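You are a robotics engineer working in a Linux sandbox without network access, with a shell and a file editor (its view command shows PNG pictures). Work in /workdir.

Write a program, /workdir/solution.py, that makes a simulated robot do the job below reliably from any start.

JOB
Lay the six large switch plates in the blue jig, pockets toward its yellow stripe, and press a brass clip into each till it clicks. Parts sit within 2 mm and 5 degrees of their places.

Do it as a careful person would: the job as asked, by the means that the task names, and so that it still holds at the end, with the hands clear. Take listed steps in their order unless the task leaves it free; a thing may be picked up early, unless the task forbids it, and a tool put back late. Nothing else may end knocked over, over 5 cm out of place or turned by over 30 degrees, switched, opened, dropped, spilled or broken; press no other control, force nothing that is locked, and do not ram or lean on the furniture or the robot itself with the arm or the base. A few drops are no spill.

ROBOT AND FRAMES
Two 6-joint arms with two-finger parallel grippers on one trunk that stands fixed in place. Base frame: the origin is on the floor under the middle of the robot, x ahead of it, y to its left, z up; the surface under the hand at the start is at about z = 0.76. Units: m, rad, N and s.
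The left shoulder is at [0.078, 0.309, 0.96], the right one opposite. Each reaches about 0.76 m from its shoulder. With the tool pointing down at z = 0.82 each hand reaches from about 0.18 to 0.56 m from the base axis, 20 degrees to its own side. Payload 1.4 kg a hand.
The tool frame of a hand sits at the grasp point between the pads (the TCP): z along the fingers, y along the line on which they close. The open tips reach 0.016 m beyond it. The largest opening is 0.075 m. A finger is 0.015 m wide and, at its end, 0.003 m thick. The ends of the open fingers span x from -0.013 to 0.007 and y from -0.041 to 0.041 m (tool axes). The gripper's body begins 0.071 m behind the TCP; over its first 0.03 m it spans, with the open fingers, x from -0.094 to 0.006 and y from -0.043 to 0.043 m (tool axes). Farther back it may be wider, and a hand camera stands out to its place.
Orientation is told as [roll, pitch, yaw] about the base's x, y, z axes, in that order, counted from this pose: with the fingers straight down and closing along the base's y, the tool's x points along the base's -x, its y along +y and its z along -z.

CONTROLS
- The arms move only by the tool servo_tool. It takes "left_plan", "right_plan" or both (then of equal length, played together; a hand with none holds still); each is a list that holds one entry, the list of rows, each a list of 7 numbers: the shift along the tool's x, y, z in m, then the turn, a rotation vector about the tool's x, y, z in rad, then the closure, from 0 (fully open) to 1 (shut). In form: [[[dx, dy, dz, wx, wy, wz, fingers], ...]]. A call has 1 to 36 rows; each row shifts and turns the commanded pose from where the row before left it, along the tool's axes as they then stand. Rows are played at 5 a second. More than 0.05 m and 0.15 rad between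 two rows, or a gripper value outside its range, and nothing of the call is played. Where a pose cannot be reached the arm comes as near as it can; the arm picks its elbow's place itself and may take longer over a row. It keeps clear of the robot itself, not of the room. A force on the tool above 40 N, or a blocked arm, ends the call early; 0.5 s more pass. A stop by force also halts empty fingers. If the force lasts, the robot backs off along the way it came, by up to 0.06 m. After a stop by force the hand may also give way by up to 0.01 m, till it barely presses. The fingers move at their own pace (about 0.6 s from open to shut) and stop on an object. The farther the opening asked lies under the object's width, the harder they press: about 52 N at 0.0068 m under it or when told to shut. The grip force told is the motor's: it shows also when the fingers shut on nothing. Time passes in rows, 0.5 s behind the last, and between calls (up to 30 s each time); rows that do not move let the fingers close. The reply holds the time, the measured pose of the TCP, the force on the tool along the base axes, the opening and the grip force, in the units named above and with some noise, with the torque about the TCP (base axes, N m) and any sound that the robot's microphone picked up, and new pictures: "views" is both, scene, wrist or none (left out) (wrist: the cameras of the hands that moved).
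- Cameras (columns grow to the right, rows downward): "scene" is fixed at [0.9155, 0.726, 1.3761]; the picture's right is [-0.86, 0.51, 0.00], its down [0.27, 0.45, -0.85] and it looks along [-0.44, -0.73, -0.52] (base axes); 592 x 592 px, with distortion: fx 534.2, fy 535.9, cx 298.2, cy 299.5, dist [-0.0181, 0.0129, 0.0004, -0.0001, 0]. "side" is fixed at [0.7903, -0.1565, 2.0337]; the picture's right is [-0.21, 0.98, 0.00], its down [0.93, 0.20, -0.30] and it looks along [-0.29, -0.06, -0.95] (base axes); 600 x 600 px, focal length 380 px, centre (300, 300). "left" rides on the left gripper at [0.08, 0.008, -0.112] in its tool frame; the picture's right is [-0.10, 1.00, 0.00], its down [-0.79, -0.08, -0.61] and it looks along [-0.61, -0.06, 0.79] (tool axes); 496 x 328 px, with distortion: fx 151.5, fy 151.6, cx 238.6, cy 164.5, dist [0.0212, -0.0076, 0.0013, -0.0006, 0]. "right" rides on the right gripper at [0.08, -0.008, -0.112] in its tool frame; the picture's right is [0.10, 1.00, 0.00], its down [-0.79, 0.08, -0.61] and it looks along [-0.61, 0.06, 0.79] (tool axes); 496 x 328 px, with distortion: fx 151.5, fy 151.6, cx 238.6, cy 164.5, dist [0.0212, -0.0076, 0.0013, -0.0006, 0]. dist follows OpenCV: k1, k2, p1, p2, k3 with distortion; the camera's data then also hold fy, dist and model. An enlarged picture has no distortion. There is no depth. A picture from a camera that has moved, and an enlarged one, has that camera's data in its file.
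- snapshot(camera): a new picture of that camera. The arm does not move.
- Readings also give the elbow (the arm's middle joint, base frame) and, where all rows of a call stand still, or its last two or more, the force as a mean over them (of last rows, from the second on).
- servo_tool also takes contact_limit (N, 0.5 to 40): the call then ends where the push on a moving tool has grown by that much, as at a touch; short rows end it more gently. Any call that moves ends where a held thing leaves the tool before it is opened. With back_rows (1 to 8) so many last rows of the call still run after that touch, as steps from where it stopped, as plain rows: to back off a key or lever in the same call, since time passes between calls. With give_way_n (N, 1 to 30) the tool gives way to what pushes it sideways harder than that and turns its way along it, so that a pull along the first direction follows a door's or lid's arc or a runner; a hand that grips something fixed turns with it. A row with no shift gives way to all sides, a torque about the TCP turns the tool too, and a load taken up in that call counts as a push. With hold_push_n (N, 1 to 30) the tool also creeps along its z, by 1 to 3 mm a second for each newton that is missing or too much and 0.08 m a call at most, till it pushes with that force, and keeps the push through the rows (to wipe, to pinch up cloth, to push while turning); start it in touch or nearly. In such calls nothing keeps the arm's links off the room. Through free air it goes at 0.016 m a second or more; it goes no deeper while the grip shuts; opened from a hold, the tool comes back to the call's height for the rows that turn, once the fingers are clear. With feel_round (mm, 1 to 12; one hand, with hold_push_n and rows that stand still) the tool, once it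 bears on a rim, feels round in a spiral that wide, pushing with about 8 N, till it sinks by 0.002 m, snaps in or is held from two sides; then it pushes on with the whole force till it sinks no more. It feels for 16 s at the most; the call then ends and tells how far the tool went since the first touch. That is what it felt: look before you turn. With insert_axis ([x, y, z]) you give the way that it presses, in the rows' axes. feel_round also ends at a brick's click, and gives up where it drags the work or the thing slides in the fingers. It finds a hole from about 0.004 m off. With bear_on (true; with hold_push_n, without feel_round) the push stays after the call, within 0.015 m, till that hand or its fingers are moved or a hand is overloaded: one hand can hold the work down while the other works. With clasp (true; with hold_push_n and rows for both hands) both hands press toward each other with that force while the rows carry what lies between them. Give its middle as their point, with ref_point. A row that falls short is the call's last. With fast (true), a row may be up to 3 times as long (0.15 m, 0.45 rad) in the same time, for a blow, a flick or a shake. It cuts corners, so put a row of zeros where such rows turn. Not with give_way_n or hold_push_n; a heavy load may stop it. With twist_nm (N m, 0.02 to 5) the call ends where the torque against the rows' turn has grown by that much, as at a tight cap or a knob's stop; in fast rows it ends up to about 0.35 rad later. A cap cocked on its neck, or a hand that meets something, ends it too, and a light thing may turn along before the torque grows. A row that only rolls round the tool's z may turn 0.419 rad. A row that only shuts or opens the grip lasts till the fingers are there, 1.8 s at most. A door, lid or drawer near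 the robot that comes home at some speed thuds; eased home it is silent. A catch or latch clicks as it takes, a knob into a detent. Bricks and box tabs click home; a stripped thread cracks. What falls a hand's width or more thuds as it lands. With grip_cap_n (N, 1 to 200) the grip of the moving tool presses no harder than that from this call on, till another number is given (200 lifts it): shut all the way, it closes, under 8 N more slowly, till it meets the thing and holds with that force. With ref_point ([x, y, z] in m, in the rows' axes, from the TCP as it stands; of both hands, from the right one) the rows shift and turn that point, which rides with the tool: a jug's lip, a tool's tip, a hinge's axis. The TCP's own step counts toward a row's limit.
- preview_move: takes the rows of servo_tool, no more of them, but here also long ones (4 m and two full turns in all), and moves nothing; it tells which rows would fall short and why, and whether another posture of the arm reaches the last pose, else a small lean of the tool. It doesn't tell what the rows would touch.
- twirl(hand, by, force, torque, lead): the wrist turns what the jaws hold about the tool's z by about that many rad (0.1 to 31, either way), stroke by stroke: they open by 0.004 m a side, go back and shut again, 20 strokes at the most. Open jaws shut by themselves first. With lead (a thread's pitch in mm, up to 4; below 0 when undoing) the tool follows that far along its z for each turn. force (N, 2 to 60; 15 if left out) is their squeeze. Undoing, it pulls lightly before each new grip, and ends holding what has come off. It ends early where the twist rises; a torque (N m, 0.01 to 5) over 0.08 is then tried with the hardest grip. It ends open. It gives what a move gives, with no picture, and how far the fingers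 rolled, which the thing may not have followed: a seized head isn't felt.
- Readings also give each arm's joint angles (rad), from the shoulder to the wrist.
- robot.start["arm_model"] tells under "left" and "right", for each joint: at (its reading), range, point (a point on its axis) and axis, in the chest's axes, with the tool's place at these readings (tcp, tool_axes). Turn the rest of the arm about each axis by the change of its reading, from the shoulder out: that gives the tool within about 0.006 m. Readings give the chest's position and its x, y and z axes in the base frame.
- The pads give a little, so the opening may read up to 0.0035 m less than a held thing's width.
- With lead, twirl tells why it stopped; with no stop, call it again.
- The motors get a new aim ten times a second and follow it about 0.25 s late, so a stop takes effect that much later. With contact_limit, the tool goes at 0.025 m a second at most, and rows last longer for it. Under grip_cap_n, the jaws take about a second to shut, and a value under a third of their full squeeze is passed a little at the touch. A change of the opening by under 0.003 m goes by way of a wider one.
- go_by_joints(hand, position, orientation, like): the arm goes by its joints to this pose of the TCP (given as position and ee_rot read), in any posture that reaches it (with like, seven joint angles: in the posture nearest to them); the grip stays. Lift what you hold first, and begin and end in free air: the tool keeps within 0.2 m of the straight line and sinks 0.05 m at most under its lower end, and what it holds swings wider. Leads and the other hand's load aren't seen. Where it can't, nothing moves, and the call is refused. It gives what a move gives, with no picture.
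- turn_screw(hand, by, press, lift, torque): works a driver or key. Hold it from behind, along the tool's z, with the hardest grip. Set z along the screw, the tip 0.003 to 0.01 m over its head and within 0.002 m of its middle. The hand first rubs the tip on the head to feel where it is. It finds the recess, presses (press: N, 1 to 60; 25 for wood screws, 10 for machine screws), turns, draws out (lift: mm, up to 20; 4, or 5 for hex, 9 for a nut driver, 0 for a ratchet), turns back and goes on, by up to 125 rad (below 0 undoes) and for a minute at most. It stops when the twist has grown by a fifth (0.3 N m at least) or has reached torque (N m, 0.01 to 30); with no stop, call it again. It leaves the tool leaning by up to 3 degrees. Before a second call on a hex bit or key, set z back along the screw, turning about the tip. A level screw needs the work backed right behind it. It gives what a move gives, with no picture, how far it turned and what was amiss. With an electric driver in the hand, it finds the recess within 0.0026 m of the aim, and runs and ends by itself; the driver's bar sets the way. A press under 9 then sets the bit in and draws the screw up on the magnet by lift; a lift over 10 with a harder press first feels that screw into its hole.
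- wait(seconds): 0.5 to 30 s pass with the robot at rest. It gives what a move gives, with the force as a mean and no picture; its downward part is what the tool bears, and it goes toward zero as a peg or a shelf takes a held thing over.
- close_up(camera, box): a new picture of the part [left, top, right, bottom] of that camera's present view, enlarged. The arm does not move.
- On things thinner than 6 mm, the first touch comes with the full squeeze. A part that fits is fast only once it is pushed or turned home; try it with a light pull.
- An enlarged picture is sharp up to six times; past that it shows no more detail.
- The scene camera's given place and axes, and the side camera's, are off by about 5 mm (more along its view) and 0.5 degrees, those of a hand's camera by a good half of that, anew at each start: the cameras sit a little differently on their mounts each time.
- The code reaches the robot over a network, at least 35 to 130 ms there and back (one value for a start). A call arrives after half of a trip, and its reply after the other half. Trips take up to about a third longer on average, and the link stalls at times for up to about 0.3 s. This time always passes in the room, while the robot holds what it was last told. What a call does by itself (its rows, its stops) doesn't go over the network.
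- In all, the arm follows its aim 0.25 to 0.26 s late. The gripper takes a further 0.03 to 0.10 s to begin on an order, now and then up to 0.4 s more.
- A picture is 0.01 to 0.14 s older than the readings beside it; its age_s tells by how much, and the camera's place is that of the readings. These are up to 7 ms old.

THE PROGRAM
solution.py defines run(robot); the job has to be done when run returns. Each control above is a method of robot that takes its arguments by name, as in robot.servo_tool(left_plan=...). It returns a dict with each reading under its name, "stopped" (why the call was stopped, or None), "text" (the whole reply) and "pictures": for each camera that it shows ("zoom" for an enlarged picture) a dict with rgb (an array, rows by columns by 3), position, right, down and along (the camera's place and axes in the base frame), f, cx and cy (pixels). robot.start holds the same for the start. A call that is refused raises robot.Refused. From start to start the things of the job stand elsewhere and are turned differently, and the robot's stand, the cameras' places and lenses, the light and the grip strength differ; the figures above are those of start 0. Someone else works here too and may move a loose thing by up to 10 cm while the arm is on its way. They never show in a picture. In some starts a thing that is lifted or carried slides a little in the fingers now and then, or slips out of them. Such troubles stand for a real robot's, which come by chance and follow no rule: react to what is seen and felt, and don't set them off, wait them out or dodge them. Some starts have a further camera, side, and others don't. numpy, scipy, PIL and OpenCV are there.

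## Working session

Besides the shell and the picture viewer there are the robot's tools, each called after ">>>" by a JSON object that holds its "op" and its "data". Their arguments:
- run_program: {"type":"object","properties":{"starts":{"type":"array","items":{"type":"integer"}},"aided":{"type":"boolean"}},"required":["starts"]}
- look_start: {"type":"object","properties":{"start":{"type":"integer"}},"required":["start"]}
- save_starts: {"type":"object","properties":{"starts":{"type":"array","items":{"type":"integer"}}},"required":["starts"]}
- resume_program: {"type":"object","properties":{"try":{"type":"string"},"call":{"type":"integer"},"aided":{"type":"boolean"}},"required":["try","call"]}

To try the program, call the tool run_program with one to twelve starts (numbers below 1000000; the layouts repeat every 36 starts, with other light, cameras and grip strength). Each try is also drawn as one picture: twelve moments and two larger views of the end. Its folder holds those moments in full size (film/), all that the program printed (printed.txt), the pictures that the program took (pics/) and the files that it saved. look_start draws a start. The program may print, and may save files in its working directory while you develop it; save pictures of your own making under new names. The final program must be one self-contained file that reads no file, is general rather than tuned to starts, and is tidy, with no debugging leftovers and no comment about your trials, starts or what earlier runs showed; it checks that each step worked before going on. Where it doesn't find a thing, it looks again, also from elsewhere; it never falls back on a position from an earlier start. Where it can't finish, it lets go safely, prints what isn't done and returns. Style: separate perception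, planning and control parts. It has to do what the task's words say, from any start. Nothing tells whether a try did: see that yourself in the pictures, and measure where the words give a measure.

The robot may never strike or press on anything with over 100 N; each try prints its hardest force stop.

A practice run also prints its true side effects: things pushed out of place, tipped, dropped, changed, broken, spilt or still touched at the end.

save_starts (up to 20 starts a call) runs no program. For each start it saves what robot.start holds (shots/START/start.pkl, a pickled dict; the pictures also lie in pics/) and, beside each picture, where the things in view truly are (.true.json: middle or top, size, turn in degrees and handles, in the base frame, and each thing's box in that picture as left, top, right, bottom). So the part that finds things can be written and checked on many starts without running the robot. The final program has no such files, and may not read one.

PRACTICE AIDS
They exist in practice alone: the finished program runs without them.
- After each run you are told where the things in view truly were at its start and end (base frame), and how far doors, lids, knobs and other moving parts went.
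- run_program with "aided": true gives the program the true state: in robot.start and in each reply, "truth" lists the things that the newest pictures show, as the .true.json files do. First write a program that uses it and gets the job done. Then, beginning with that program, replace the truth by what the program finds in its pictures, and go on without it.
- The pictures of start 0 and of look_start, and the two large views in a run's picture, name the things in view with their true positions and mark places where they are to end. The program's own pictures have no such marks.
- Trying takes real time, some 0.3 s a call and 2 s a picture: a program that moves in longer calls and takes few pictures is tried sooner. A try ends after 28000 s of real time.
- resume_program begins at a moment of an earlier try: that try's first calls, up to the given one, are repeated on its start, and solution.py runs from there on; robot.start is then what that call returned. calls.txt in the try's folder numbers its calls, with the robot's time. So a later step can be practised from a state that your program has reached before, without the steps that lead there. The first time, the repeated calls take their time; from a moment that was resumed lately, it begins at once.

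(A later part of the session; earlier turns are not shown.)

```bash
cd /workdir && cat src/c_plan.py
```

```text
# ======================================================================
# Planning
# ======================================================================

def park_joints(side):
    return np.array([0.75 * side, 0.1, 0.0, -0.15, 0.0, 0.0])


def view_pose(model, point, yaw, tilt, span, angle=18 * DEG, roll=0.0):
    """Tool pose whose camera is `span` from a point and sees it `angle` off the tool's z.

    The fingertips are 30 degrees off; points at smaller angles are clear of them.
    """
    rotation = hand_rotation(yaw, tilt, roll)
    sight = rotation @ (-np.sin(angle), 0, np.cos(angle))
    return make_pose(np.asarray(point) - span * sight - rotation @ model.mount[:3, 3], rotation)


def lowest_point(model, tool):
    """Height above the table of the fingertips or the camera, whichever is lower."""
    tip, camera = carry(tool, [(0, 0, TIP_Z), model.mount[:3, 3]])[:, 2]
    return min(tip, camera - 0.02) - TABLE_Z


def clear_of_trunk(model, tool):
    return all(x > 0.16 or abs(y) > 0.42 for x, y, _ in carry(tool, [model.mount[:3, 3], ArmModel.TOOL]))


def plan_view(model, point, span, tilt=0.0, turn=0.0, roll=0.0, angle=18 * DEG, clearance=0.04):
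    """A pose that views the point much as asked and that the arm reaches, or None."""
    for more_span, more_tilt in itertools.product((0, 0.04, 0.08, 0.14, 0.2), np.arange(0, 45, 5) * DEG):
        if tilt + more_tilt < 42 * DEG:
            pose = view_pose(model, point, model.bearing(point) + turn, tilt + more_tilt, span + more_span, angle, roll)
            out = np.hypot(*(pose[:2, 3] - model.base[:2]))
            if model.slack(pose) > 0.05 and lowest_point(model, pose) > clearance and out > 0.2 and clear_of_trunk(model, pose):
                return pose
    return None


def plan_lift(model, pose, height):
    """The pose `height` higher, drawn in toward the shoulder as far as the arm needs."""
    inward = rot_z(model.bearing(pose[:3, 3])) @ (-1, 0, 0)
    options = [make_pose(inward * pull) @ raised(pose, height) for pull in np.arange(0, 0.1, 0.002)]
    return next((option for option in options if model.slack(option) > 0), max(options, key=model.slack))


def survey_points(model, shift=0.0):
    """Places on the table that together cover one arm's reach; `shift` moves them between those."""
    rings = ((0.3, (-50, -18, 14, 45)), (0.41, (42, 18, -6, -30)), (0.52, (-28, -8, 12, 32)), (0.64, (26, 10, -6, -22)))
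    return [model.base * (1, 1, 0) + rot_z(-model.side * (bearing + 10 * shift) * DEG) @ (out + 0.05 * shift, 0, TABLE_Z)
            for out, bearings in rings for bearing in bearings]


def points_round(place):
    """Places to look at for a part that may have been moved."""
    return [place + rot_z(quarter * np.pi / 2) @ (0.075, 0, 0) for quarter in range(4)]


def points_along(start, end):
    """Places to look at for a part that left the fingers on the way between two others."""
    return list(np.linspace(start, end, int(np.linalg.norm(end - start) / 0.07) + 2))


@dataclass(eq=False)
class Part:
    """A loose part where it was last seen, whether it lies askew, and the grasps that failed on it."""
    kind: Kind
    pose: np.ndarray
    askew: bool = False
    failed: list = field(default_factory=list)

    @property
    def foot(self):
        return lying_frame(self.pose, self.kind.size)[0]

    @property
    def size(self):
        return lying_frame(self.pose, self.kind.size)[1]


class Obstacles:
    """Boxes to keep clear of, each given by the pose of its foot and its size."""

    def __init__(self, boxes):
        self.frames = np.array([inverse(pose @ make_pose((0, 0, size[2] / 2))) for pose, size in boxes])
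        self.halves = np.array([size / 2 for _, size in boxes])

    def room(self, points):
        """Least distance of some points from the boxes; below 0 inside one."""
        local = np.einsum("bij,pj->pbi", self.frames[:, :3, :3], points) + self.frames[:, :3, 3]
        return (np.abs(local) - self.halves).max(2).min()


GAPS = np.array([8, 6, 4.5, 3.5, 2.5]) * MM
TILTS = np.arange(0, 49, 3) * DEG
SEATING_TILTS = TILTS[:8]
RIGHTING_TILTS = np.array([44, -25]) * DEG


@dataclass
class Grasp:
    """A way to hold a box of some size: the hand faces `quarter` right angles from its x axis."""
    size: np.ndarray
    quarter: int
    tilt: float
    ahead: float = 0.0
    deep: bool = False
    gap: float = GAPS[0]

    @property
    def width(self):
        return self.size[1 - self.quarter % 2]

    @property
    def height(self):
        """Height of the fingertips above the foot; unless deep, they stay clear of a seat's rim."""
        return 3.5 * MM if self.deep else self.size[2] - 4.8 * MM

    @property
    def hold(self):
        """The tool's pose in the frame of the foot."""
        back = TIP_FRONT * min(1 - self.tilt / (45 * DEG), 1)
        height = self.height + (TIP_FRONT - TIP_BACK) * max(-np.sin(self.tilt), 0)
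        corner = rot_z(self.quarter * np.pi / 2) @ (self.ahead - back, 0, height)
        rotation = hand_rotation(self.quarter * np.pi / 2, self.tilt)
        return make_pose(corner - rotation @ (TIP_FRONT, 0, TIP_Z), rotation)

    @property
    def outline(self):
        """Points on the opened fingers, the gripper's body and the camera, in the tool frame."""
        fingers = [(x, side * (self.width / 2 + y), z) for z, thickness, back in FINGER_SECTIONS[:3]
                   for x in np.linspace(back, TIP_FRONT, 4) for y in (0, self.gap + thickness) for side in (-1, 1)]
        return np.r_[fingers, grid((-94, 6), (-43, 43), [-71]), grid([95], (-25, 0, 25), [-98])]


@dataclass
class Move:
    """One arm takes a part to its seat in a slot or, with no slot, to a spot on the table.

    `goal` is the part's pose in the seat, or else the tool's pose at the spot.
    """
    cost: float
    model: ArmModel
    part: Part
    grasp: Grasp
    goal: np.ndarray
    slot: int = None


def plan_glide(model, tool, gap=GAPS[0]):
    """A far and a near pose from which the hand glides down and outward to `tool`.

    On that way no joint stands still or turns back, so that their friction is predictable.
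    """
    outward = rot_z(model.bearing(tool[:3, 3]))
    return [make_pose(outward @ offset) @ tool for offset in ((-0.016, 0.005 * model.side, 0.024), (-0.4 * gap, 0, 0.009))]


def strain(model, tool):
    """The cost of working at a pose: a straight elbow makes the arm coarse, and the trunk cramps it."""
    if model.slack(tool) < 0.02 or not clear_of_trunk(model, tool) or model.slack(plan_glide(model, tool)[0]) < 0:
        return np.inf
    x, y, _ = carry(tool, ArmModel.TOOL)
    cramp = max(min(0.25 - x, 0.25 - abs(y)), 0)
    return (min(model.motors(tool)[2] + 0.4, 0) / 0.3) ** 2 + (cramp / 0.02) ** 2


def tilt_cost(tilt):
    return (tilt / 0.3) ** 2 + 0.3 * (tilt > 0)


def fit_fingers(grasp, tool, obstacles):
    """Open a grasp as wide as its surroundings allow; gives the cost of the narrowness."""
    for grasp.gap in GAPS:
        lack = max(2 * MM - obstacles.room(carry(tool, grasp.outline)), 0)
        if not lack:
            break
    return (GAPS[0] - grasp.gap) / (3 * MM) + lack / (0.3 * MM)


def plan_grasps(model, part, obstacles):
    """The grasps that an arm can make on a part, each with its cost, the cheapest first."""
    foot, size, options = part.foot, part.size, []
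    if np.hypot(*(foot[:2, 3] - model.base[:2])) > model.REACH:
        return options
    for quarter, shift, deep in itertools.product(range(4), (0, -1, 1, -2, 2), {False, part.askew}):
        for tilt in TILTS:
            grasp = Grasp(size, quarter, tilt, shift * size[quarter % 2] / 7, deep or tilt > SEATING_TILTS[-1])
            tool = foot @ grasp.hold
            effort = strain(model, tool)
            if effort < np.inf:
                cost = effort + tilt_cost(tilt) + fit_fingers(grasp, tool, obstacles) + 0.8 * abs(shift)
                cost += 0.5 * (quarter % 2) + 2 * (part.askew and not deep) + 3 * part.failed.count((model.side, quarter))
                options.append((cost, grasp))
                if tilt >= SEATING_TILTS[-1] and effort < 1:
                    break
    return sorted(options, key=lambda option: option[0])


def seating_cost(model, kind, grasp, jig, slot):
    """The cost of putting a part held like this in a slot, and the pose in which it would sit."""
    seat = jig @ seat_pose(kind, slot)
    seats = [seat @ make_pose(rotation=rot_z(turn)) for turn in np.arange(0, 6, kind.period)]
    effort, seat = min(((strain(model, seat @ grasp.hold), seat) for seat in seats), key=lambda pair: pair[0])
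    return 2 * effort if effort < 2.3 and grasp.tilt <= SEATING_TILTS[-1] else np.inf, seat


def plan_seating(model, part, grasps, jig, slot):
    """The cheapest move that takes a part straight to a slot, or None."""
    best = None
    for cost, grasp in grasps:
        if best and cost >= best.cost:
            break
        if grasp.tilt <= SEATING_TILTS[-1]:
            more, seat = seating_cost(model, part.kind, grasp, jig, slot)
            if cost + more < (best.cost if best else np.inf):
                best = Move(cost + more, model, part, grasp, seat, slot)
    return best


def seating_holds(models, kind, jig, slot):
    """The cheapest holds with which a slot can be served, each as cost, arm and hold."""
    holds = []
    for model, quarter in itertools.product(models, range(4)):
        grasps = [Grasp(kind.size, quarter, tilt) for tilt in SEATING_TILTS]
        holds.append(min(((tilt_cost(grasp.tilt) + seating_cost(model, kind, grasp, jig, slot)[0], model, grasp.hold)
                          for grasp in grasps), key=lambda hold: hold[0]))
    return [hold for hold in holds if hold[0] < min(cost for cost, _, _ in holds) + 2.5]


def free_spots(kind, obstacles, clutter, jig):
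    """Places near the jig where a part can be put down and taken up again at any angle."""
    radius = np.hypot(*kind.size[:2]) / 2 + 0.02
    disc = np.array([(x, y, 5 * MM) for x, y in itertools.product(np.linspace(-radius, radius, 17), repeat=2)
                     if np.hypot(x, y) <= radius])
    spots = grid(np.arange(260, 600, 20), np.arange(-420, 421, 20), [0]) + (0, jig[1, 3], TABLE_Z)
    return [spot for spot in spots if clutter.at(spot + disc) < 0.012 and obstacles.room(spot + disc) > 0]


def plan_spot(model, tool, hold, spots, next_holds, toward):
    """The tool pose that puts down a part now held at `tool` where one of the next holds can take over, or None."""
    facing = np.arctan2(-hold[0, 1], hold[1, 1])
    spots = sorted(spots, key=lambda spot: np.linalg.norm(spot - tool[:3, 3]) + np.linalg.norm(spot - toward))
    for limit in (0.6, 2.3):
        for spot, turn in itertools.product(spots, np.array([0, 30, -30, 60, -60, 90, -90]) * DEG):
            goal = make_pose(spot, rot_z(model.bearing(spot) + turn - facing))
            if (strain(model, goal @ hold) < limit and any(strain(other, goal @ then) < limit for _, other, then in next_holds)
                    and all(model.slack(step) > -0.01 and clear_of_trunk(model, step)
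                            for step in plan_carry(model, tool, goal @ hold, 0.028))):
                return goal @ hold
    return None


def plan_staging(model, part, grasps, spots, next_holds, toward):
    """The cheapest move of a part to a free spot from where one of the next holds can take over."""
    tried = set()
    for cost, grasp in grasps:
        if grasp.quarter not in tried and cost < grasps[0][0] + 3:
            tried.add(grasp.quarter)
            goal = plan_spot(model, part.foot @ grasp.hold, grasp.hold, spots, next_holds, toward)
            if goal is not None:
                return Move(cost, model, part, grasp, goal)
    return None


def upright_holds(models, size):
    return [(0.0, model, Grasp(size, quarter, 0).hold) for model in models for quarter in range(4)]


def righting_grasps(part):
    """Pairs of a grasp and a hold at release that roll a tipped part toward its foot."""
    top = part.foot[:3, :3].T @ part.pose[:3, 2]
    for quarter, tilts in itertools.product(range(4), (RIGHTING_TILTS, RIGHTING_TILTS[::-1])):
        toward = top @ rot_z(quarter * np.pi / 2)[:, 0] * np.sign(tilts[0])
        if toward < -0.5 or top[2] < -0.5 and quarter % 2:
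            yield Grasp(part.size, quarter, tilts[0], deep=True), Grasp(part.size, quarter, tilts[1], deep=True).hold


def plan_rescue(models, part, obstacles, spots):
    """A move that takes a part that lies askew to a free spot, rolling it over if it has tipped; or None."""
    place, righting = part.pose[:3, 3], list(righting_grasps(part))
    for (grasp, release), model in itertools.product(righting, models):
        tool = part.foot @ grasp.hold
        if strain(model, tool) + fit_fingers(grasp, tool, obstacles) + 2 * len(part.failed) < 3:
            goal = plan_spot(model, tool, release, spots, upright_holds(models, part.size), place)
            if goal is not None:
                return Move(0.0, model, part, grasp, goal)
    next_holds = [(0.0, model, grasp.hold) for model in models for grasp, _ in righting]
    moves = [plan_staging(model, part, plan_grasps(model, part, obstacles), spots,
                          next_holds or upright_holds(models, part.size), place) for model in models]
    return min(filter(None, moves), key=lambda move: move.cost, default=None)


def plan_move(models, grasps, slots, jig, spots):
    """The next move, given for each part the grasps of each arm; None if no part can be moved."""
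    parts = [part for part in grasps if any(grasps[part].values())]
    if not parts:
        return None
    kind = parts[0].kind
    holds = [seating_holds(models, kind, jig, slot) for slot in slots]
    direct, costs = {}, np.zeros((len(parts), len(slots)))
    for (i, part), (j, slot) in itertools.product(enumerate(parts), enumerate(slots)):
        moves = filter(None, (plan_seating(model, part, grasps[part][model], jig, slot) for model in models))
        direct[i, j] = min(moves, key=lambda move: move.cost, default=None)
        staged = min((options[0][0] + then + (5 if model is taker else 6 + 4 * options[0][1].tilt)
                      for model, options in grasps[part].items() if options for then, taker, _ in holds[j]), default=100)
        if direct[i, j] and direct[i, j].cost > staged:
            direct[i, j] = None
        costs[i, j] = (direct[i, j].cost if direct[i, j] else staged) + distance(part.pose, jig @ slot_pose(slot))

    for i, j in sorted(zip(*linear_sum_assignment(costs)), key=lambda pair: costs[pair]):
        if direct[i, j]:
            return direct[i, j]
        model, options = min(((m, o) for m, o in grasps[parts[i]].items() if o), key=lambda pair: pair[1][0][0])
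        for next_holds in (holds[j], upright_holds(models, kind.size)):
            move = plan_staging(model, parts[i], options, spots, next_holds, (jig @ slot_pose(slots[j]))[:3, 3])
            if move:
                return move
    return None


def squared(held, quarter):
    """A part's pose in the tool frame once the closing fingers have centred and squared it."""
    across = held[:3, 1 - quarter % 2]
    turn = Rotation.from_rotvec(np.cross(across * np.sign(across[1]), (0, 1, 0))).as_matrix()
    return make_pose(held[:3, 3] * (1, 0, 1), turn @ held[:3, :3])


def plan_carry(model, start, goal, height):
    """Tool poses that lift a held part, take it across level, and end `height` over the goal."""
    turns = [model.motors(pose) for pose in (start, goal)]
    sweep = (turns[1] - turns[0]) @ (1, 0, 0, 0, 0, 1)
    sweep += wrapped(np.arctan2(*goal[1::-1, 1]) - np.arctan2(*start[1::-1, 1]) - sweep)
    unturned = make_pose(goal[:3, 3], rot_z(-sweep) @ goal[:3, :3])
    rest = Rotation.from_matrix(unturned[:3, :3] @ start[:3, :3].T).as_rotvec()
    count = int(max(distance(start, goal) / 0.022, abs(sweep) / 0.12)) + 1
    way = []
    for share in np.linspace(0, 1, count + 1):
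        place = start[:3, 3] + share * (goal[:3, 3] - start[:3, 3])
        rotation = rot_z(share * sweep) @ Rotation.from_rotvec(share * rest).as_matrix() @ start[:3, :3]
        way.append(plan_lift(model, make_pose((*place[:2], goal[2, 3]), rotation), height))
    return way


def plan_insertions(model, kind, seat, held):
    """Ways to seat a held part, as lists of tool poses, the easiest for the arm first.

    The arm is too coarse to hit the seat outright.  So one corner of the part dips
    into it, is drawn against both walls, and the part is then levelled there.
    """
    pull, level = (15, -0.4) if kind is PLATE else (9, 0)
    stages = np.array([(4.5, 4, 1), (4.5, -9, 1), (-pull, -9, 1), (-pull, -9, 0.25), (-2, -10, level)])
    ways = []
    for signs in np.array(list(itertools.product((-1, 1), repeat=2))):
        corner = np.r_[signs * kind.size[:2] / 2, 0]
        dip = 3.2 * MM / kind.size[1::-1] * signs[::-1] * (-1, 1)
        way = []
        for inward, height, share in stages:
            pose = nudged(seat, (0, 0, 0, *dip * share, 0))
            aim = corner + np.r_[-signs * inward * MM, kind.seat_depth + height * MM]
            way.append(make_pose(carry(seat, aim) - carry(pose, corner)) @ pose @ inverse(held))
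        if model.slack(way[0]) > 0 and model.slack(way[-1]) > -0.04:
            ways.append(way)
    return sorted(ways, key=lambda way: -model.motors(way[0])[2])
```

```bash
cd /workdir && cat src/d_ctl.py && sed -n 1,260p src/e_job.py
```

```text
# ======================================================================
# Control of one arm
# ======================================================================

def read_pose(position, angles):
    return make_pose(position, Rotation.from_euler("xyz", angles).as_matrix() @ POINTING_DOWN)


def camera_pose(shot):
    axes = np.column_stack([shot["right"], shot["down"], shot["along"]])
    return make_pose(shot["position"], Rotation.from_matrix(axes).as_matrix())


def between(a, b, step, turn):
    """Poses on the straight way from a to b, ending with b."""
    change = step_between(a, b)
    count = int(np.ceil(max(np.linalg.norm(change[:3]) / step, np.linalg.norm(change[3:]) / turn, 1e-6)))
    return [nudged(a, change * (i + 1) / count) for i in range(count)]


class Arm:
    """One arm with its hand and camera.  Poses are actual ones unless called nominal."""

    # How far friction makes each joint trail its aim.
    LAG = np.array([3.7, 15.5, 10.0, 10.0, 9.5, 6.8]) * 1e-3
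    MOST_ROWS = 36

    def __init__(self, robot, name):
        self.robot, self.name = robot, name
        self.side = 1 if name == "left" else -1
        self.lens = robot.start["pictures"][name]
        self.aim = read_pose(robot.start[name + "_position"], robot.start[name + "_ee_rot"])
        self.model = ArmModel(self.side, inverse(self.aim) @ camera_pose(self.lens))
        self.q, self.play = self.model.solve(self.aim), np.zeros(6)
        self.opening, self.closure = robot.start[name + "_opening"], 0.0
        self.mount_doubt = 8 * MM
        self.trim = np.zeros(3)
        self.lift, self.clicks = 0.0, 0

    @property
    def pose(self):
        return self.model.actual(self.q, self.play)

    @property
    def holding(self):
        return self.closure == 1 and self.opening > 6 * MM

    def holds(self, width):
        return self.holding and -4.5 * MM < self.opening - width < 1.5 * MM

    @property
    def fingertips(self):
        corners = [(x, side * (self.opening / 2 + 1.5 * MM), TIP_Z) for x in (TIP_FRONT, TIP_BACK) for side in (-1, 1)]
        return carry(self.pose, corners)

    def call(self, control, **arguments):
        try:
            return control(**arguments)
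        except self.robot.Refused as refusal:
            raise Setback(f"the robot refused: {refusal}") from refusal

    def read(self, reply):
        q = self.model.solve(read_pose(reply[self.name + "_position"], reply[self.name + "_ee_rot"]))
        self.play = np.clip(self.play + (q - self.q) / 0.004, -1, 1)
        self.q, self.opening, self.lift = q, reply[self.name + "_opening"], reply[self.name + "_force"][2]
        for sound in re.findall("snap|click|pop", str(reply.get("heard"))):
            self.clicks += -1 if sound == "pop" else 1

    def look(self, points, margin=0.0):
        """An enlarged picture that shows these points with some margin round them."""
        camera = self.pose @ self.model.mount
        local = carry(inverse(camera), points)
        depth = np.maximum(local[:, 2:], 0.02)
        pixels = local[:, :2] / depth * self.lens["f"] + (self.lens["cx"], self.lens["cy"])
        border = margin / depth * self.lens["f"]
        frame = np.array(self.lens["rgb"].shape[1::-1], float)
        low, high = (pixels - border).min(0).clip(0, frame), (pixels + border).max(0).clip(0, frame)
        size = frame * np.clip(((high - low) / frame).max(), 1 / 6, 0.9)
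        corner = np.clip((low + high - size) / 2, 0, frame - size)
        shot = self.call(self.robot.close_up, camera=self.name, box=[*map(float, corner), *map(float, corner + size)])
        picture = Picture(shot["pictures"]["zoom"], camera)
        picture.hide_hand(self.pose, self.opening, self.mount_doubt)
        return picture

    def play_rows(self, aims, rest=0):
        """Send the motors through nominal poses, then rest for some rows."""
        steps, last = [], self.aim
        for aim in aims:
            for pose in between(last, aim, 0.048, 0.145):
                steps.append(step_between(last, pose))
                last = pose
        rows = [[*map(float, step), float(self.closure)] for step in steps + [np.zeros(6)] * rest]
        for first in range(0, len(rows), self.MOST_ROWS):
            reply = self.call(self.robot.servo_tool, **{self.name + "_plan": [rows[first:first + self.MOST_ROWS]]})
            self.read(reply)
            if reply["stopped"] or "out of reach" in reply["text"]:
                self.aim, self.trim = self.model.nominal(self.q), np.zeros(3)
                raise Setback(f"the {self.name} arm stopped: {reply['stopped'] or 'out of reach'}")
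        self.aim = last

    def follow(self, joints, rest=1):
        """Go through these motor angles, aiming ahead of each joint by its lag."""
        aims, at = [], self.q
        for q in np.clip(joints, self.model.LOWER_LIMITS, self.model.UPPER_LIMITS):
            aims.append(self.model.nominal(q + self.LAG * np.clip((q - at) / 0.003, -1, 1)))
            at = np.clip(at, q - 0.003, q + 0.003)
        self.play_rows(aims, rest)

    def swing(self, q):
        """Go by the joints, for long moves high above the table."""
        count = int(np.abs(q - self.q) @ (12, 12, 9, 7, 7, 6)) + 1
        self.follow([self.q + (q - self.q) * (i + 1) / count for i in range(count)])

    def travel(self, *poses, step=0.03, rest=1):
        """Go along straight lines through these poses."""
        way, last = [], self.pose
        for pose in poses:
            way += between(last, pose, step, 0.12)
            last = pose
        self.follow([self.model.motors(pose) for pose in way], rest)

    def rise(self, clearance):
        """Lift the hand that far above the table, drawing it in where the arm is stretched."""
        lack = clearance - lowest_point(self.model, self.pose)
        if lack > 5 * MM:
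            self.travel(plan_lift(self.model, self.pose, lack), rest=0)

    def set_opening(self, opening, rest=2):
        self.closure = float(np.clip(1 - opening / FULL_OPENING, 0, 1))
        self.play_rows([], rest)

    def press(self, start, depth):
        """Push down by aiming `depth` under a nominal pose; the soft joints turn that into force."""
        self.play_rows(between(self.aim, raised(start, -depth), 3 * MM, 0.05), rest=1)

    def ease(self):
        """Stop pushing sideways and bear down only lightly, so that the hand stays where it is."""
        self.play_rows(between(self.aim, raised(self.model.nominal(self.q), -8 * MM), 8 * MM, 0.05))

    def withdraw(self, gap):
        """Glide up from beside a part."""
        self.travel(*plan_glide(self.model, self.pose, gap)[::-1], step=5 * MM, rest=0)

    def release(self):
        self.ease()
        self.set_opening(self.opening + 12 * MM)
        self.withdraw(3 * MM)

    def set_trim(self, trim):
        """Shift all further aims by so much."""
        trim = np.clip(trim, -7 * MM, 7 * MM)
        self.aim, self.trim = make_pose(self.trim - trim) @ self.aim, trim

    def correct(self, target):
        """Learn from what the hand has missed a pose by."""
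        outward = rot_z(self.q[0])
        self.set_trim(self.trim + outward @ ((0.6, 1.0, 0.7) * (outward.T @ (target - self.pose)[:3, 3])))

    def approach(self, target, tolerance, gap=GAPS[0], tries=4):
        """Glide to a pose, again and again until the hand is within `tolerance`; tells whether it is within twice that."""
        far, near = plan_glide(self.model, target, gap)
        trim = self.trim
        for attempt in range(tries):
            if attempt:
                self.correct(target)
            self.travel(*[near] * (attempt > 0), far, near, target, step=5 * MM)
            DBG('approach', name=self.name, miss=rot_z(-self.model.bearing(target[:3, 3])) @ (target - self.pose)[:3, 3], attempt=attempt, q=self.q, trim=self.trim)
            miss = np.abs((target - self.pose)[:3, 3] / tolerance).max()
            if miss < 1:
                break
        if miss > 2:
            self.set_trim(trim)
        return miss < 2


# ======================================================================
# The job
# ======================================================================

class Bench:
    """What is known of the work place, and the moves of the empty hands that find it out."""

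    # Views for calibration: place along the jig toward the arm's side, span, tilt, turn, roll.
    CALIBRATION_VIEWS = ((0.04, 0.30, 0, 0.5, 0.0), (0.05, 0.25, 0, -0.6, 0.15), (0.0, 0.26, 0.5, 0.0, 0.0),
                         (-0.08, 0.25, 0.6, 0.3, 0.0), (-0.03, 0.24, 0.1, 0.9, -0.2), (0.05, 0.22, 0, 1.4, 0.0),
                         (0.06, 0.21, 0, 0.6, 0.0))

    # How far to each side of the jig the hands look for parts.
    WIDTH = 0.56

    def __init__(self, robot):
        self.arms = [Arm(robot, "left"), Arm(robot, "right")]
        self.calibration = Calibration([arm.model for arm in self.arms])
        self.clutter = Clutter()
        self.loose = []
        self.seated = {PLATE: set(), CLIP: set()}
        self.leads = {PLATE: [], CLIP: []}
        self.disturbed = set()

    @property
    def jig(self):
        return self.calibration.jig

    @property
    def clicks(self):
        return sum(arm.clicks for arm in self.arms)

    def open_slots(self, kind):
        """The slots that are ready for a part of this kind."""
        return [slot for slot in (SLOTS if kind is PLATE else sorted(self.seated[PLATE])) if slot not in self.seated[kind]]

    def missing(self, kind):
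        return len(SLOTS) - len(self.seated[kind]) - sum(part.kind is kind for part in self.loose)

    def undone(self):
        return [f"slot {slot + 1} lacks its {kind.name}" for kind in self.seated for slot in SLOTS if slot not in self.seated[kind]]

    def nearest_arm(self, point):
        return min(self.arms, key=lambda arm: np.linalg.norm(point - arm.model.base))

    def within_reach(self, point):
        near = np.hypot(*(point - self.nearest_arm(point).model.base)[:2]) < ArmModel.REACH
        return near and abs(point[1] - self.jig[1, 3]) < self.WIDTH + 0.05

    def free_spots(self, kind):
        return free_spots(kind, self.obstacles(), self.clutter, self.jig)

    def obstacles(self, but=None):
        table = min(TABLE_Z, carry(but.pose, but.kind.corners)[:, 2].min()) if but else TABLE_Z
        boxes = [(make_pose((0, 0, table - 0.1)), np.array([4, 4, 0.1])), (raised(self.jig, -JIG_SIZE[2]), JIG_SIZE)]
        boxes += [(self.jig @ seat_pose(kind, slot), kind.size) for kind in self.seated for slot in self.seated[kind]]
        return Obstacles(boxes + [(part.pose, part.kind.size) for part in self.loose if part is not but])

    def park(self, arm):
        if arm.holding:
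            arm.release()
        if np.abs(arm.q - park_joints(arm.side)).max() > 0.1:
            arm.rise(0.08)
            arm.swing(park_joints(arm.side))

    def fly(self, arm, pose):
        """Take an empty hand to a pose above the things on the table, with the other arm out of the way."""
        for other in self.arms:
            if other is not arm:
                self.park(other)
        q = arm.model.motors(pose)
        for clearance in (0.04, 0.06, 0.09, 0.12):
            arm.rise(clearance)
            way = [arm.model.actual(arm.q + (q - arm.q) * share) for share in np.linspace(0.1, 0.9, 9)]
            if min(lowest_point(arm.model, step) for step in way) > 0.034:
                break
        arm.swing(q)

    def find_jig(self, arm):
        for x, y in ((0.42, 0.0), (0.42, 0.12), (0.42, -0.12), (0.55, 0.0), (0.34, 0.0)):
            point = np.array([x, y, TABLE_Z])
            pose = plan_view(arm.model, point, 0.34, turn=0.3 * arm.side, clearance=0.12)
            if pose is not None:
                self.fly(arm, pose)
                picture = arm.look([point], 0.22)
                fit = find_jig(picture)
                DBG('findjig', picture=picture, fit=fit, edges=jig_edges())
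                if fit:
                    self.calibration.add_jig(arm.model, arm.q, arm.play, picture, fit.pose)
                    self.calibration.solve([arm.model])
                    return
        raise Setback("the jig is not to be seen")

    def view_jig(self, arm):
        known = len(self.calibration.jig_views[arm.model]) > 2
        picture = arm.look(carry(self.jig, JIG_CORNERS), 0.015 if known else 0.05)
        fit = fit_jig(picture, self.jig)
        DBG('jig', picture=picture, fit=fit, edges=jig_edges())
        if fit.score > 0.8 and fit.seen > 0.4:
            self.calibration.add_jig(arm.model, arm.q, arm.play, picture, fit.pose)
            self.calibration.solve([arm.model])

    def view_fingertips(self, arm):
        """Look at the fingertips with the jig's blue face behind them."""
        for along, back in ((0.04, 0.008), (0.02, 0.0), (0.05, 0.016), (0.0, 0.008)):
            point = carry(self.jig, (-back, along * arm.side, 0))
            poses = [view_pose(arm.model, point, yaw_of(self.jig), tilt, 0.195, 30 * DEG) for tilt in (0, 0.15, 0.3)]
            self.fly(arm, next((pose for pose in poses if arm.model.slack(pose) > 0.02), poses[-1]))
            self.view_jig(arm)
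            views = []
            for opening in (0.02, 0.062):
                arm.set_opening(opening, rest=4)
                picture = arm.look(carry(arm.pose, fingertip_points(arm.opening)), 0.012)
                pixels = find_fingertips(picture, self.jig)
                DBG('tips', picture=picture, pixels=pixels, opening=arm.opening, name=arm.name)
                if pixels is not None:
                    views.append((arm.opening, picture, pixels))
            if len(views) == 2:
                for view in views:
                    self.calibration.add_tips(arm.model, *view)
                self.calibration.solve([arm.model])
                if np.abs(self.calibration.misses(arm.model, self.jig)[-2:]).max() < 4:
                    arm.mount_doubt = 0.4 * MM
                    return
                self.calibration.tip_views[arm.model].clear()
        raise Setback(f"the {arm.name} camera does not show its fingertips")

    def touch_jig(self, arm):
        """Rest the fingertips on the jig on both sides of a slot, to learn how far they reach."""
        rest = self.jig @ make_pose((0, 1.5 * SLOT_PITCH * arm.side, TIP_Z), hand_rotation(0))
        if strain(arm.model, rest) > 4:
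            return
        arm.closure = 1 - (SLOT_PITCH - 3 * MM) / FULL_OPENING
        self.fly(arm, plan_lift(arm.model, rest, 0.045))
        arm.approach(raised(rest, 3 * MM), 3 * MM)
        arm.travel(raised(rest, -6 * MM), step=2 * MM)
        picture = arm.look(carry(rest, [(0, 0, TIP_Z)]), 0.07)
        fit = track_jig(picture, self.jig, ())
        DBG('touch', picture=picture, fit=fit, edges=jig_edges(), tip=carry(inverse(fit.pose) @ arm.pose, (0, 0, TIP_Z)), by_model=carry(inverse(self.jig) @ arm.pose, (0, 0, TIP_Z)), lift=arm.lift)
        if fit.score > 0.8 and arm.pose[2, 3] > rest[2, 3] - 4 * MM:
            self.calibration.add_jig(arm.model, arm.q, arm.play, picture, fit.pose)
            self.calibration.add_touch(arm.model, picture, fit.pose)
        arm.closure = 0.0
        arm.rise(0.04)

    def calibrate(self):
        """Learn the jig's place, and where each hand and its camera truly are."""
        for arm in self.arms:
            self.find_jig(arm)
            for number, (along, span, tilt, turn, roll) in enumerate(self.CALIBRATION_VIEWS):
                if number == 3:
                    self.view_fingertips(arm)
                point = carry(self.jig, (0, along * arm.side, 0))
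                pose = plan_view(arm.model, point, span, tilt, turn * arm.side, roll * arm.side)
                if pose is not None:
                    self.fly(arm, pose)
                    self.view_jig(arm)
            self.touch_jig(arm)
            self.calibration.solve(self.calibration.models[:self.arms.index(arm) + 1])
        DBG('cal', jig=self.jig, errors=[a.model.errors for a in self.arms], misses=[[round(float(abs(x).max()), 1) for x in self.calibration.misses(a.model, self.jig)] for a in self.arms])

    def note(self, kind, fit):
        """Bring the list of loose parts up to date with a fit; gives the part, or None if it is fast in a plate."""
        if kind is CLIP and self.clicks > len(self.seated[CLIP]):
            for slot in self.open_slots(CLIP):
                if distance(fit.pose, self.jig @ seat_pose(CLIP, slot)) < 6 * MM:
                    self.seated[CLIP].add(slot)
                    return None
            if any(part.kind is PLATE and distance(fit.pose, part.pose @ CLIP_IN_PLATE) < 8 * MM for part in self.loose):
                return None
        part = next((p for p in self.loose if p.kind is kind and distance(p.pose, fit.pose) < 0.9 * kind.size[1]), None)
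        if part is None:
            part = Part(kind, fit.pose)
            self.loose.append(part)
        part.pose, part.askew = fit.pose if fit.askew else levelled(fit.pose, part.pose, kind.period), fit.askew
        return part

    def view(self, arm, point, span, margin, **view):
        """A picture of a place from `span` away, or None if the arm has no way to take it."""
        pose = plan_view(arm.model, point, span, **view)
        if pose is None:
            return None
        arm.closure = 0.0
        self.fly(arm, pose)
        return arm.look([point], margin)

    def examine(self, arm, point, close=False, askew=None, **view):
        """Look at the table round a point and give the loose parts there; those of the kind `askew` may lie anyhow."""
        point = np.r_[point[0], np.clip(point[1], self.jig[1, 3] - self.WIDTH, self.jig[1, 3] + self.WIDTH), TABLE_Z]
        span, margin, half = (0.22, 0.055, 0.05) if close else (0.3, 0.09, 0.14)
        picture = self.view(arm, point, span, margin, **view)
        if picture is None:
            return []
        seen = [self.note(kind, fit) for kind, filled in self.seated.items() if len(filled) < len(SLOTS)
                for fit in find_parts(picture, kind, point[:2], half, self.jig, filled, kind is askew)
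                if self.within_reach(fit.pose[:3, 3])]
        seen = list(filter(None, seen))
        self.clutter.add(picture, [carry(part.pose, part.kind.corners) for part in seen])
        DBG('examine', picture=picture, point=point, askew=askew, close=close, seated={k.name: set(v) for k, v in self.seated.items()}, fits=[dict(kind=p.kind.name, pose=p.pose, score=p.askew, seen=0) for p in seen])
        return seen

    def survey(self):
        for arm in reversed(self.arms):
            for point in survey_points(arm.model):
                self.examine(arm, point)

    def lose(self, kind, way, askew):
        """Note that a part is somewhere along a way or near its end, and whether it may lie askew."""
        self.leads[kind] = way[::-1] + points_round(way[-1])
        if askew:
            self.disturbed.add(kind)

    def search(self, kind, attempt):
        """Follow the leads until no part of a kind is missing; each attempt looks from another side."""
        points, self.leads[kind] = self.leads[kind], []
        for point in points:
            self.examine(self.nearest_arm(point), point, askew=kind if kind in self.disturbed else None,
                         turn=0.4 * ((attempt + 1) % 3 - 1))
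            if self.missing(kind) <= 0:
                return

    def search_everywhere(self, kind, attempt):
        self.leads[kind] = list(carry(self.jig, grid([0], (-100, 0, 100), [0])))
        self.leads[kind] += [point for arm in self.arms for point in survey_points(arm.model, (attempt + 2) % 3 - 1)]
        if attempt > 1:
            self.disturbed.add(kind)
        self.search(kind, attempt)

    def unseated(self, picture, slot, kinds):
        """Those of some kinds that a picture does not show in their seats in a slot."""
        clips = [carry(self.jig @ seat_pose(CLIP, other), CLIP.corners)
                 for other in self.seated[CLIP] | ({slot} if self.clicks else set())]
        plate = carry(self.jig @ slot_pose(slot), PLATE.corners)
        jig = track_jig(picture, self.jig, self.seated[PLATE], clips + [plate]).pose
        DBG('check', slot=slot)
        return [kind for kind in kinds if not (plate_sits(picture, jig @ slot_pose(slot), clips) if kind is PLATE else
                                               clip_sits(picture, jig @ seat_pose(CLIP, slot)))]

    def check(self, slot, kinds):
        """Those of some kinds that are not seen in a slot, neither from one side nor from another."""
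        point = carry(self.jig @ slot_pose(slot), (0, 0, PLATE.size[2]))
        arm = self.nearest_arm(point)
        for turn, tilt in ((0.0, 0.25), (0.6, 0.1), (-0.5, 0.1)):
            picture = self.view(arm, point, 0.2, 0.05, turn=turn * arm.side, tilt=tilt) if kinds else None
            if picture:
                kinds = self.unseated(picture, slot, kinds)
        return kinds

    def audit(self, slots=SLOTS):
        """Look at what has been seated in some slots, and strike off what is not in place."""
        for slot in slots:
            amiss = self.check(slot, [kind for kind in self.seated if slot in self.seated[kind]])
            if amiss:
                print(f"The {amiss[0].name} of slot {slot + 1} is not in its seat.")
                self.lose(amiss[0], [(self.jig @ slot_pose(slot))[:3, 3]], askew=True)
                for kind in {amiss[0], CLIP}:
                    self.seated[kind].discard(slot)
```

```bash
cd /workdir && sed -n 260,600p src/e_job.py; cat src/z_debug.py src/x5.py; cat build.py
```

```text
class Handling:
    """The steps by which an arm makes one move."""

    CARRY_HEIGHT = {PLATE: 0.03, CLIP: 0.036}
    SEAT_SLACK = {PLATE: 1.3 * MM, CLIP: 2.2 * MM}

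    # How much lower the motors tell resting fingertips to be, and how that changes with a radian of tilt.
    FLEX, FLEX_BY_TILT = 0.4 * MM, -2.7 * MM

    def __init__(self, bench, arm, move):
        self.bench, self.arm, self.move = bench, arm, move
        self.part, self.kind, self.grasp = move.part, move.part.kind, move.grasp
        self.clicks = arm.clicks
        self.held = None
        self.at_seat = False

    @property
    def clicked(self):
        return self.kind is CLIP and self.arm.clicks > self.clicks

    def hover(self):
        """Bring the open hand over the part and take a last look at it; gives the picture."""
        arm, part, grasp = self.arm, self.part, self.grasp
        arm.closure = 1 - min((grasp.width + 2 * grasp.gap) / FULL_OPENING, 1)
        hover = plan_glide(arm.model, part.foot @ grasp.hold)[0]
        self.bench.fly(arm, plan_lift(arm.model, plan_glide(arm.model, hover)[0], 5 * MM))
        arm.travel(hover, step=6 * MM)
        arm.correct(hover)
        picture = arm.look(carry(part.pose, self.kind.corners), 0.01)
        if not part.askew:
            picture.hide([carry(self.bench.jig, JIG_TOP)], 4)
        fit = fit_lying(picture, self.kind, part.pose, part.askew)
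        DBG('hover', picture=picture, fit=fit, kind=self.kind, was=part.pose, askew=part.askew)
        if fit.score < 0.45:
            raise Setback(f"the {self.kind.name} is not under the hand")
        part.pose = fit.pose if part.askew else levelled(fit.pose, part.pose, self.kind.period)
        return picture

    def reach(self, tool, tolerance):
        """Bring the open fingers down beside the part, to within `tolerance` of the right height."""
        sideways = min(self.grasp.gap / 2, 2.5 * MM)
        if not self.arm.approach(tool, (sideways, sideways, tolerance), self.grasp.gap, 7):
            raise Setback(f"the fingers do not get down beside the {self.kind.name}")

    def feel_floor(self):
        """Rest the open fingers on the table beside the part; gives how much higher than expected that is."""
        arm, tool = self.arm, self.part.pose @ self.grasp.hold
        self.reach(tool, 3 * MM)
        arm.travel(raised(tool, -self.grasp.height - 8 * MM), step=3 * MM)
        rise = arm.fingertips[:, 2].min() + self.FLEX + self.FLEX_BY_TILT * self.grasp.tilt - self.part.pose[2, 3]
        DBG('floor', kind=self.kind, rise=rise, z=self.part.pose[2, 3], lift=arm.lift, name=arm.name, tilt=self.grasp.tilt, tool=arm.pose)
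        arm.travel(plan_glide(arm.model, tool, self.grasp.gap)[1], step=6 * MM, rest=0)
        if abs(rise) > 6 * MM:
            raise Setback(f"the {self.kind.name} does not stand free on the table")
        return rise

    def pick(self):
        """Take hold of a part that stands on the table, at a well known height."""
        arm, part = self.arm, self.part
        picture = self.hover()
        part.pose = picture.slid(part.pose, self.feel_floor())
        self.reach(part.pose @ self.grasp.hold, 0.9 * MM if self.move.slot is not None else 2 * MM)
        arm.set_opening(0, rest=3)
        self.held = squared(inverse(arm.pose) @ part.pose, self.grasp.quarter)
        DBG('grip', miss=(part.pose @ self.grasp.hold - arm.pose)[:3, 3], opening=arm.opening, width=self.grasp.width)
        if not arm.holds(self.grasp.width):
            raise Setback(f"the fingers did not close on the {self.kind.name}")

    def pick_askew(self):
        """Take hold of a part that lies anyhow, as deep as the fingers get."""
        arm, before = self.arm, self.part.pose
        foot = self.part.foot
        self.hover()
        tool = self.part.pose @ inverse(before) @ foot @ self.grasp.hold
        self.reach(raised(tool, 7 * MM), 2 * MM)
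        arm.travel(raised(tool, -1 * MM), step=2 * MM)
        arm.set_opening(0, rest=3)
        DBG('grip', miss=(tool - arm.pose)[:3, 3], opening=arm.opening, width=self.grasp.width)
        if not arm.holding:
            raise Setback(f"the fingers did not close on the {self.kind.name}")

    def bring(self, tool, foot_z):
        """Carry the held part across to over a tool pose at which its foot would be at `foot_z`."""
        arm = self.arm
        height = max(TABLE_Z + self.CARRY_HEIGHT[self.kind] - foot_z, arm.pose[2, 3] + 0.02 - tool[2, 3])
        arm.travel(*plan_carry(arm.model, arm.pose, tool, height))
        if not arm.holding:
            raise Setback(f"the {self.kind.name} has left the fingers")

    def put_down(self, tool):
        """Lower the held part until it rests on the table, and let go."""
        arm = self.arm
        self.bring(tool, TABLE_Z)
        arm.travel(raised(tool, 6 * MM), step=5 * MM, rest=0)
        arm.travel(raised(tool, -9 * MM), step=2.5 * MM)
        DBG('putdown', z=arm.pose[2, 3] - tool[2, 3], lift=arm.lift)
        if arm.pose[2, 3] > tool[2, 3] + 7 * MM:
            self.bench.clutter.mark(tool)
            raise Setback(f"something is in the way under the {self.kind.name}")
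        arm.release()

    def put_aside(self):
        """Put the held part on a free spot, to take hold of it anew."""
        arm, part = self.arm, self.part
        arm.ease()
        hold = self.grasp.hold if self.held is None else inverse(self.held)
        goal = plan_spot(arm.model, arm.pose, hold, self.bench.free_spots(self.kind),
                         upright_holds([arm.model], part.size), arm.pose[:3, 3])
        self.put_down(part.foot @ hold if goal is None else goal)

    def measure(self, thorough):
        """From one picture, find how the part lies in the fingers; gives the picture and the seat's pose."""
        bench, arm, kind = self.bench, self.arm, self.kind
        if not arm.holds(self.grasp.width):
            raise Setback(f"the {kind.name} is not square in the fingers")
        slot = carry(bench.jig @ slot_pose(self.move.slot), PLATE.corners)
        picture = arm.look(np.r_[slot, carry(arm.pose @ self.held, kind.corners)], 0.018)
        fit = fit_held(picture, kind, arm.pose @ self.held, self.grasp.quarter, thorough)
        DBG('held', picture=picture, fit=fit, kind=kind, was=arm.pose @ self.held, tool=arm.pose)
        self.held = inverse(arm.pose) @ fit.pose
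        jig = track_jig(picture, bench.jig, bench.seated[PLATE], [carry(fit.pose, kind.corners)])
        DBG('track', picture=picture, fit=jig, edges=jig_edges(bench.seated[PLATE]), was=bench.jig)
        return picture, jig.pose @ inverse(bench.jig) @ self.move.goal

    def work_in(self, way):
        """Take the held part along a way into its seat; tells whether it has gone in."""
        arm = self.arm
        arm.approach(way[0], (1.5 * MM, 1.5 * MM, 2 * MM))
        arm.travel(*way[1:], step=2.5 * MM)
        picture, seat = self.measure(thorough=False)
        part = arm.pose @ self.held
        height = part[2, 3] - seat[2, 3]
        aside = min(distance(seat, part), distance(seat, picture.slid(part, -height)))
        DBG('inserted', kind=self.kind, off=step_between(seat, part) * 1e3, aside=aside, lift=arm.lift, clicked=self.clicked, slot=self.move.slot)
        sunk = aside < self.SEAT_SLACK[self.kind] and height < self.kind.seat_depth - 1.2 * MM
        return sunk or self.kind is PLATE and outline_fits(picture, seat)

    def press_home(self):
        """Push the clip down ever harder until it clicks."""
        arm = self.arm
        start = arm.model.nominal(arm.q)
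        for depth in np.arange(10, 35, 6) * MM:
            if self.clicked or arm.lift > 30:
                break
            arm.press(start, depth)
            DBG('press', depth=depth, lift=arm.lift, z=arm.pose[2, 3], clicked=self.clicked)

    def insert(self):
        """Carry the held part to its seat, work it in, and let go."""
        arm, goal = self.arm, self.move.goal
        self.bring(goal @ inverse(self.held), goal[2, 3])
        self.at_seat = True
        for attempt in range(4):
            _, seat = self.measure(thorough=True)
            ways = plan_insertions(arm.model, self.kind, seat, self.held)
            if not ways:
                break
            way = ways[attempt // 2 % len(ways)]
            if self.work_in(way):
                if self.kind is PLATE:
                    return arm.release()
                self.press_home()
            if not self.clicked:
                arm.ease()
                arm.play_rows([], rest=2)
            if self.clicked:
                return arm.release()
            arm.travel(plan_lift(arm.model, arm.pose, 0.008), plan_glide(arm.model, way[0])[0], step=4 * MM)
        raise Setback(f"the {self.kind.name} does not go into its seat")

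    def confirm_seated(self):
        """See that the part sits and, under a clip, that the plate still does."""
        bench, arm, kind, slot = self.bench, self.arm, self.kind, self.move.slot
        arm.closure = 0.0
        arm.travel(plan_lift(arm.model, arm.pose, 0.02))
        picture = arm.look(carry(bench.jig @ slot_pose(slot), PLATE.corners), 0.02)
        if bench.check(slot, bench.unseated(picture, slot, {PLATE, kind})):
            raise Setback(f"the {kind.name} does not sit in its seat")
        bench.seated[kind].add(slot)
        if bench.clicks > len(bench.seated[CLIP]) and not bench.unseated(picture, slot, [CLIP]):
            bench.seated[CLIP].add(slot)

    def make(self):
        part = self.part
        part.failed.append((self.arm.side, self.grasp.quarter))
        if part.askew:
            self.pick_askew()
        else:
            self.pick()
        self.bench.loose.remove(part)
        if self.move.slot is None:
            self.put_down(self.move.goal)
        else:
            self.insert()
            self.confirm_seated()

    def abandon(self):
        """After a setback, put down what the hand still holds and take the hand clear."""
        arm = self.arm
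        for _ in range(3):
            if not arm.holding or self.clicked:
                break
            with suppress(Setback):
                self.put_aside()
        if arm.holding:
            arm.release()
        elif lowest_point(arm.model, arm.pose) < 0.03:
            arm.withdraw(3 * MM)


class Job:
    """Chooses the moves, and finds the parts again when one of them goes wrong."""

    def __init__(self, robot):
        self.bench = Bench(robot)
        self.arm_of = {arm.model: arm for arm in self.bench.arms}
        self.setbacks = 0
        self.searches = {PLATE: 0, CLIP: 0}

    def report(self, setback):
        self.setbacks += 1
        DBG('setback', text=str(setback))
        print(f"Setback: {setback}.")

    def insist(self, step):
        for _ in range(2):
            try:
                return step()
            except Setback as setback:
                self.report(setback)
        return step()

    def plan(self, kind):
        """The next move: parts that lie askew come first, since they may be in the way."""
        bench, models = self.bench, list(self.arm_of)
        parts = sorted((part for part in bench.loose if part.kind is kind), key=lambda part: len(part.failed))
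        spots = bench.free_spots(kind)
        for part in parts:
            move = part.askew and len(part.failed) < 6 and plan_rescue(models, part, bench.obstacles(but=part), spots)
            if move:
                return move
        grasps = {part: {model: plan_grasps(model, part, bench.obstacles(but=part)) for model in models}
                  for part in parts if not part.askew}
        return plan_move(models, grasps, bench.open_slots(kind), bench.jig, spots)

    def confirm(self, arm, part):
        """Look closely at a part; tells whether it and its neighbours lie as they were known."""
        bench, before, askew, count = self.bench, part.pose, part.askew, len(self.bench.loose)
        doubtful = part.kind if askew or part.failed else None
        for turn in np.roll((0.0, 0.5, -0.5), len(part.failed))[:2]:
            if part in bench.examine(arm, before[:3, 3], True, doubtful, turn=turn, angle=20 * DEG):
                change = step_between(before, part.pose)
                still = np.abs(change[:3]).max() < 7 * MM and np.abs(change[3:]).max() < 0.2
                return still and part.askew == askew and count == len(bench.loose)
        bench.loose.remove(part)
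        bench.lose(part.kind, [before[:3, 3]], askew)
        raise Setback(f"a {part.kind.name} is no longer where it was")

    def make(self, move):
        bench, arm, part = self.bench, self.arm_of[move.model], move.part
        DBG('move', kind=part.kind, arm=arm.name, grasp=(move.grasp.quarter, move.grasp.tilt, move.grasp.ahead, move.grasp.gap), cost=move.cost, slot=move.slot, pose=part.pose, goal=move.goal, askew=part.askew)
        handling, mishap = Handling(bench, arm, move), False
        try:
            handling.make()
        except Setback as setback:
            self.report(setback)
            mishap = True
            if arm.holding and part in bench.loose:
                bench.loose.remove(part)
            handling.abandon()
        if part not in bench.loose and (mishap or move.slot is None):
            bench.lose(part.kind, points_along(part.pose[:3, 3], arm.pose[:3, 3]), mishap or part.askew)
        if mishap and handling.at_seat:
            bench.audit(slot for slot in SLOTS if abs(slot - move.slot) <= 1)

    def advance(self, kind):
        """Take one step toward seating all parts of a kind; tells whether there was one to take."""
        bench = self.bench
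        if not bench.open_slots(kind):
            return False
        if bench.leads[kind]:
            bench.search(kind, self.setbacks)
            return True
        move = self.plan(kind)
        if move is None or bench.missing(kind) > 0 and not self.searches[kind]:
            if self.searches[kind] == 4:
                return False
            self.searches[kind] += 1
            bench.search_everywhere(kind, self.searches[kind])
        elif self.confirm(self.arm_of[move.model], move.part):
            self.make(move)
        return True

    def work(self):
        """Seat the plates, then the clips, until a last look at all slots changes nothing."""
        bench = self.bench
        self.insist(bench.calibrate)
        self.insist(bench.survey)
        for _ in range(150):
            try:
                if not self.advance(PLATE) and not self.advance(CLIP):
                    undone = bench.undone()
                    bench.audit()
                    if bench.undone() == undone:
                        return
            except Setback as setback:
                self.report(setback)

    def finish(self):
        """Take both hands clear, and tell what is not done."""
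        for arm in self.bench.arms:
            with suppress(Setback):
                self.insist(lambda: self.bench.park(arm))
        undone = self.bench.undone()
        print("Not done: " + "; ".join(undone) + "." if undone else "All six plates are in the jig with their clips clicked in.")


def run(robot):
    job = Job(robot)
    try:
        job.work()
    except Setback as setback:
        print(f"Giving up: {setback}.")
    finally:
        job.finish()


# ---- development harness (never part of the final file)
import pickle, traceback, time
np.set_printoptions(precision=3, suppress=True, linewidth=200)
LOG = []; LIMIT = 2200
STATE = dict(t=0.0, calls=0, truth=None)
def DBG(tag, **kw):
    e = dict(tag=tag, t=STATE['t'], call=STATE['calls'])
    for k, v in kw.items():
        if isinstance(v, Picture):
            v = dict(png=cv2.imencode('.jpg', v.rgb, [cv2.IMWRITE_JPEG_QUALITY, 97])[1], f=v.focal, centre=v.centre, pose=v.pose, hidden=cv2.imencode('.png', v.hidden)[1])
        elif isinstance(v, Fit): v = dict(vars(v))
        elif isinstance(v, Kind): v = v.name
        elif isinstance(v, np.ndarray): v = v.astype(np.float32) if v.size > 100 else v.copy()
        e[k] = v
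    LOG.append(e)
class Proxy:
    def __init__(s, robot): s._r = robot; s.start = robot.start; s.Refused = robot.Refused; STATE['truth'] = robot.start.get('truth')
    def __getattr__(s, n):
        f = getattr(s._r, n)
        def g(**kw):
            if STATE['t'] > LIMIT: raise KeyError('debug time limit')
            r = f(**kw); STATE['calls'] += 1; STATE['t'] = r.get('t', STATE['t'])
            LOG.append(dict(tag='call', n=n, t=STATE['t'], call=STATE['calls'], kw=kw, r={k: v for k, v in r.items() if k != 'pictures'}))
            return r
        return g
def guarded(body):
    def run(robot):
        t0 = time.process_time()
        try: body(Proxy(robot))
        except Exception: print(traceback.format_exc()[-900:])
        finally:
            pickle.dump(LOG, open('log.pkl', 'wb')); print('t %.0f calls %d cpu %.0f' % (STATE['t'], STATE['calls'], time.process_time() - t0))
    return run
if 'run' in globals(): run = guarded(run)

# ---- deliberate drops (development only)
import random
_bring = Handling.bring
_rng = random.Random(); _drops = []
def _dropping(self, tool, foot_z):
    arm = self.arm
    if not _drops: _rng.seed(int(abs(arm.q).sum() * 1e6)); _drops.append(None)
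    if self.move.slot is not None and _drops.count(self.kind) < 2 and len(self.bench.seated[self.kind]) >= 2 and _rng.random() < 0.6:
        _drops.append(self.kind)
        way = plan_carry(arm.model, arm.pose, tool, TABLE_Z + self.CARRY_HEIGHT[self.kind] - foot_z)
        k = max(1, len(way) - _rng.randrange(0, 5))
        arm.travel(*way[:k], rest=0)
        DBG('drop', kind=self.kind, pose=arm.pose @ self.held)
        arm.closure = 1 - (self.grasp.width + 8 * MM) / FULL_OPENING
        arm.travel(*(way[k:k + 3] or way[-1:]))
        raise Setback('dropped on purpose')
    _bring(self, tool, foot_z)
Handling.bring = _dropping
import sys,re
parts=['a_head','b_see','c_plan','d_ctl','e_job']
src=''.join(open(f'/workdir/src/{p}.py').read() for p in parts)
if len(sys.argv)>1 and sys.argv[1]=='final':
    src=''.join(l for l in src.splitlines(True) if 'DBG(' not in l)
else:
    src+=open('/workdir/src/z_debug.py').read()
    for a in sys.argv[1:]: src+=open(f'/workdir/src/{a}.py').read()
open('/workdir/solution.py','w').write(src); compile(src,'s','exec')
```

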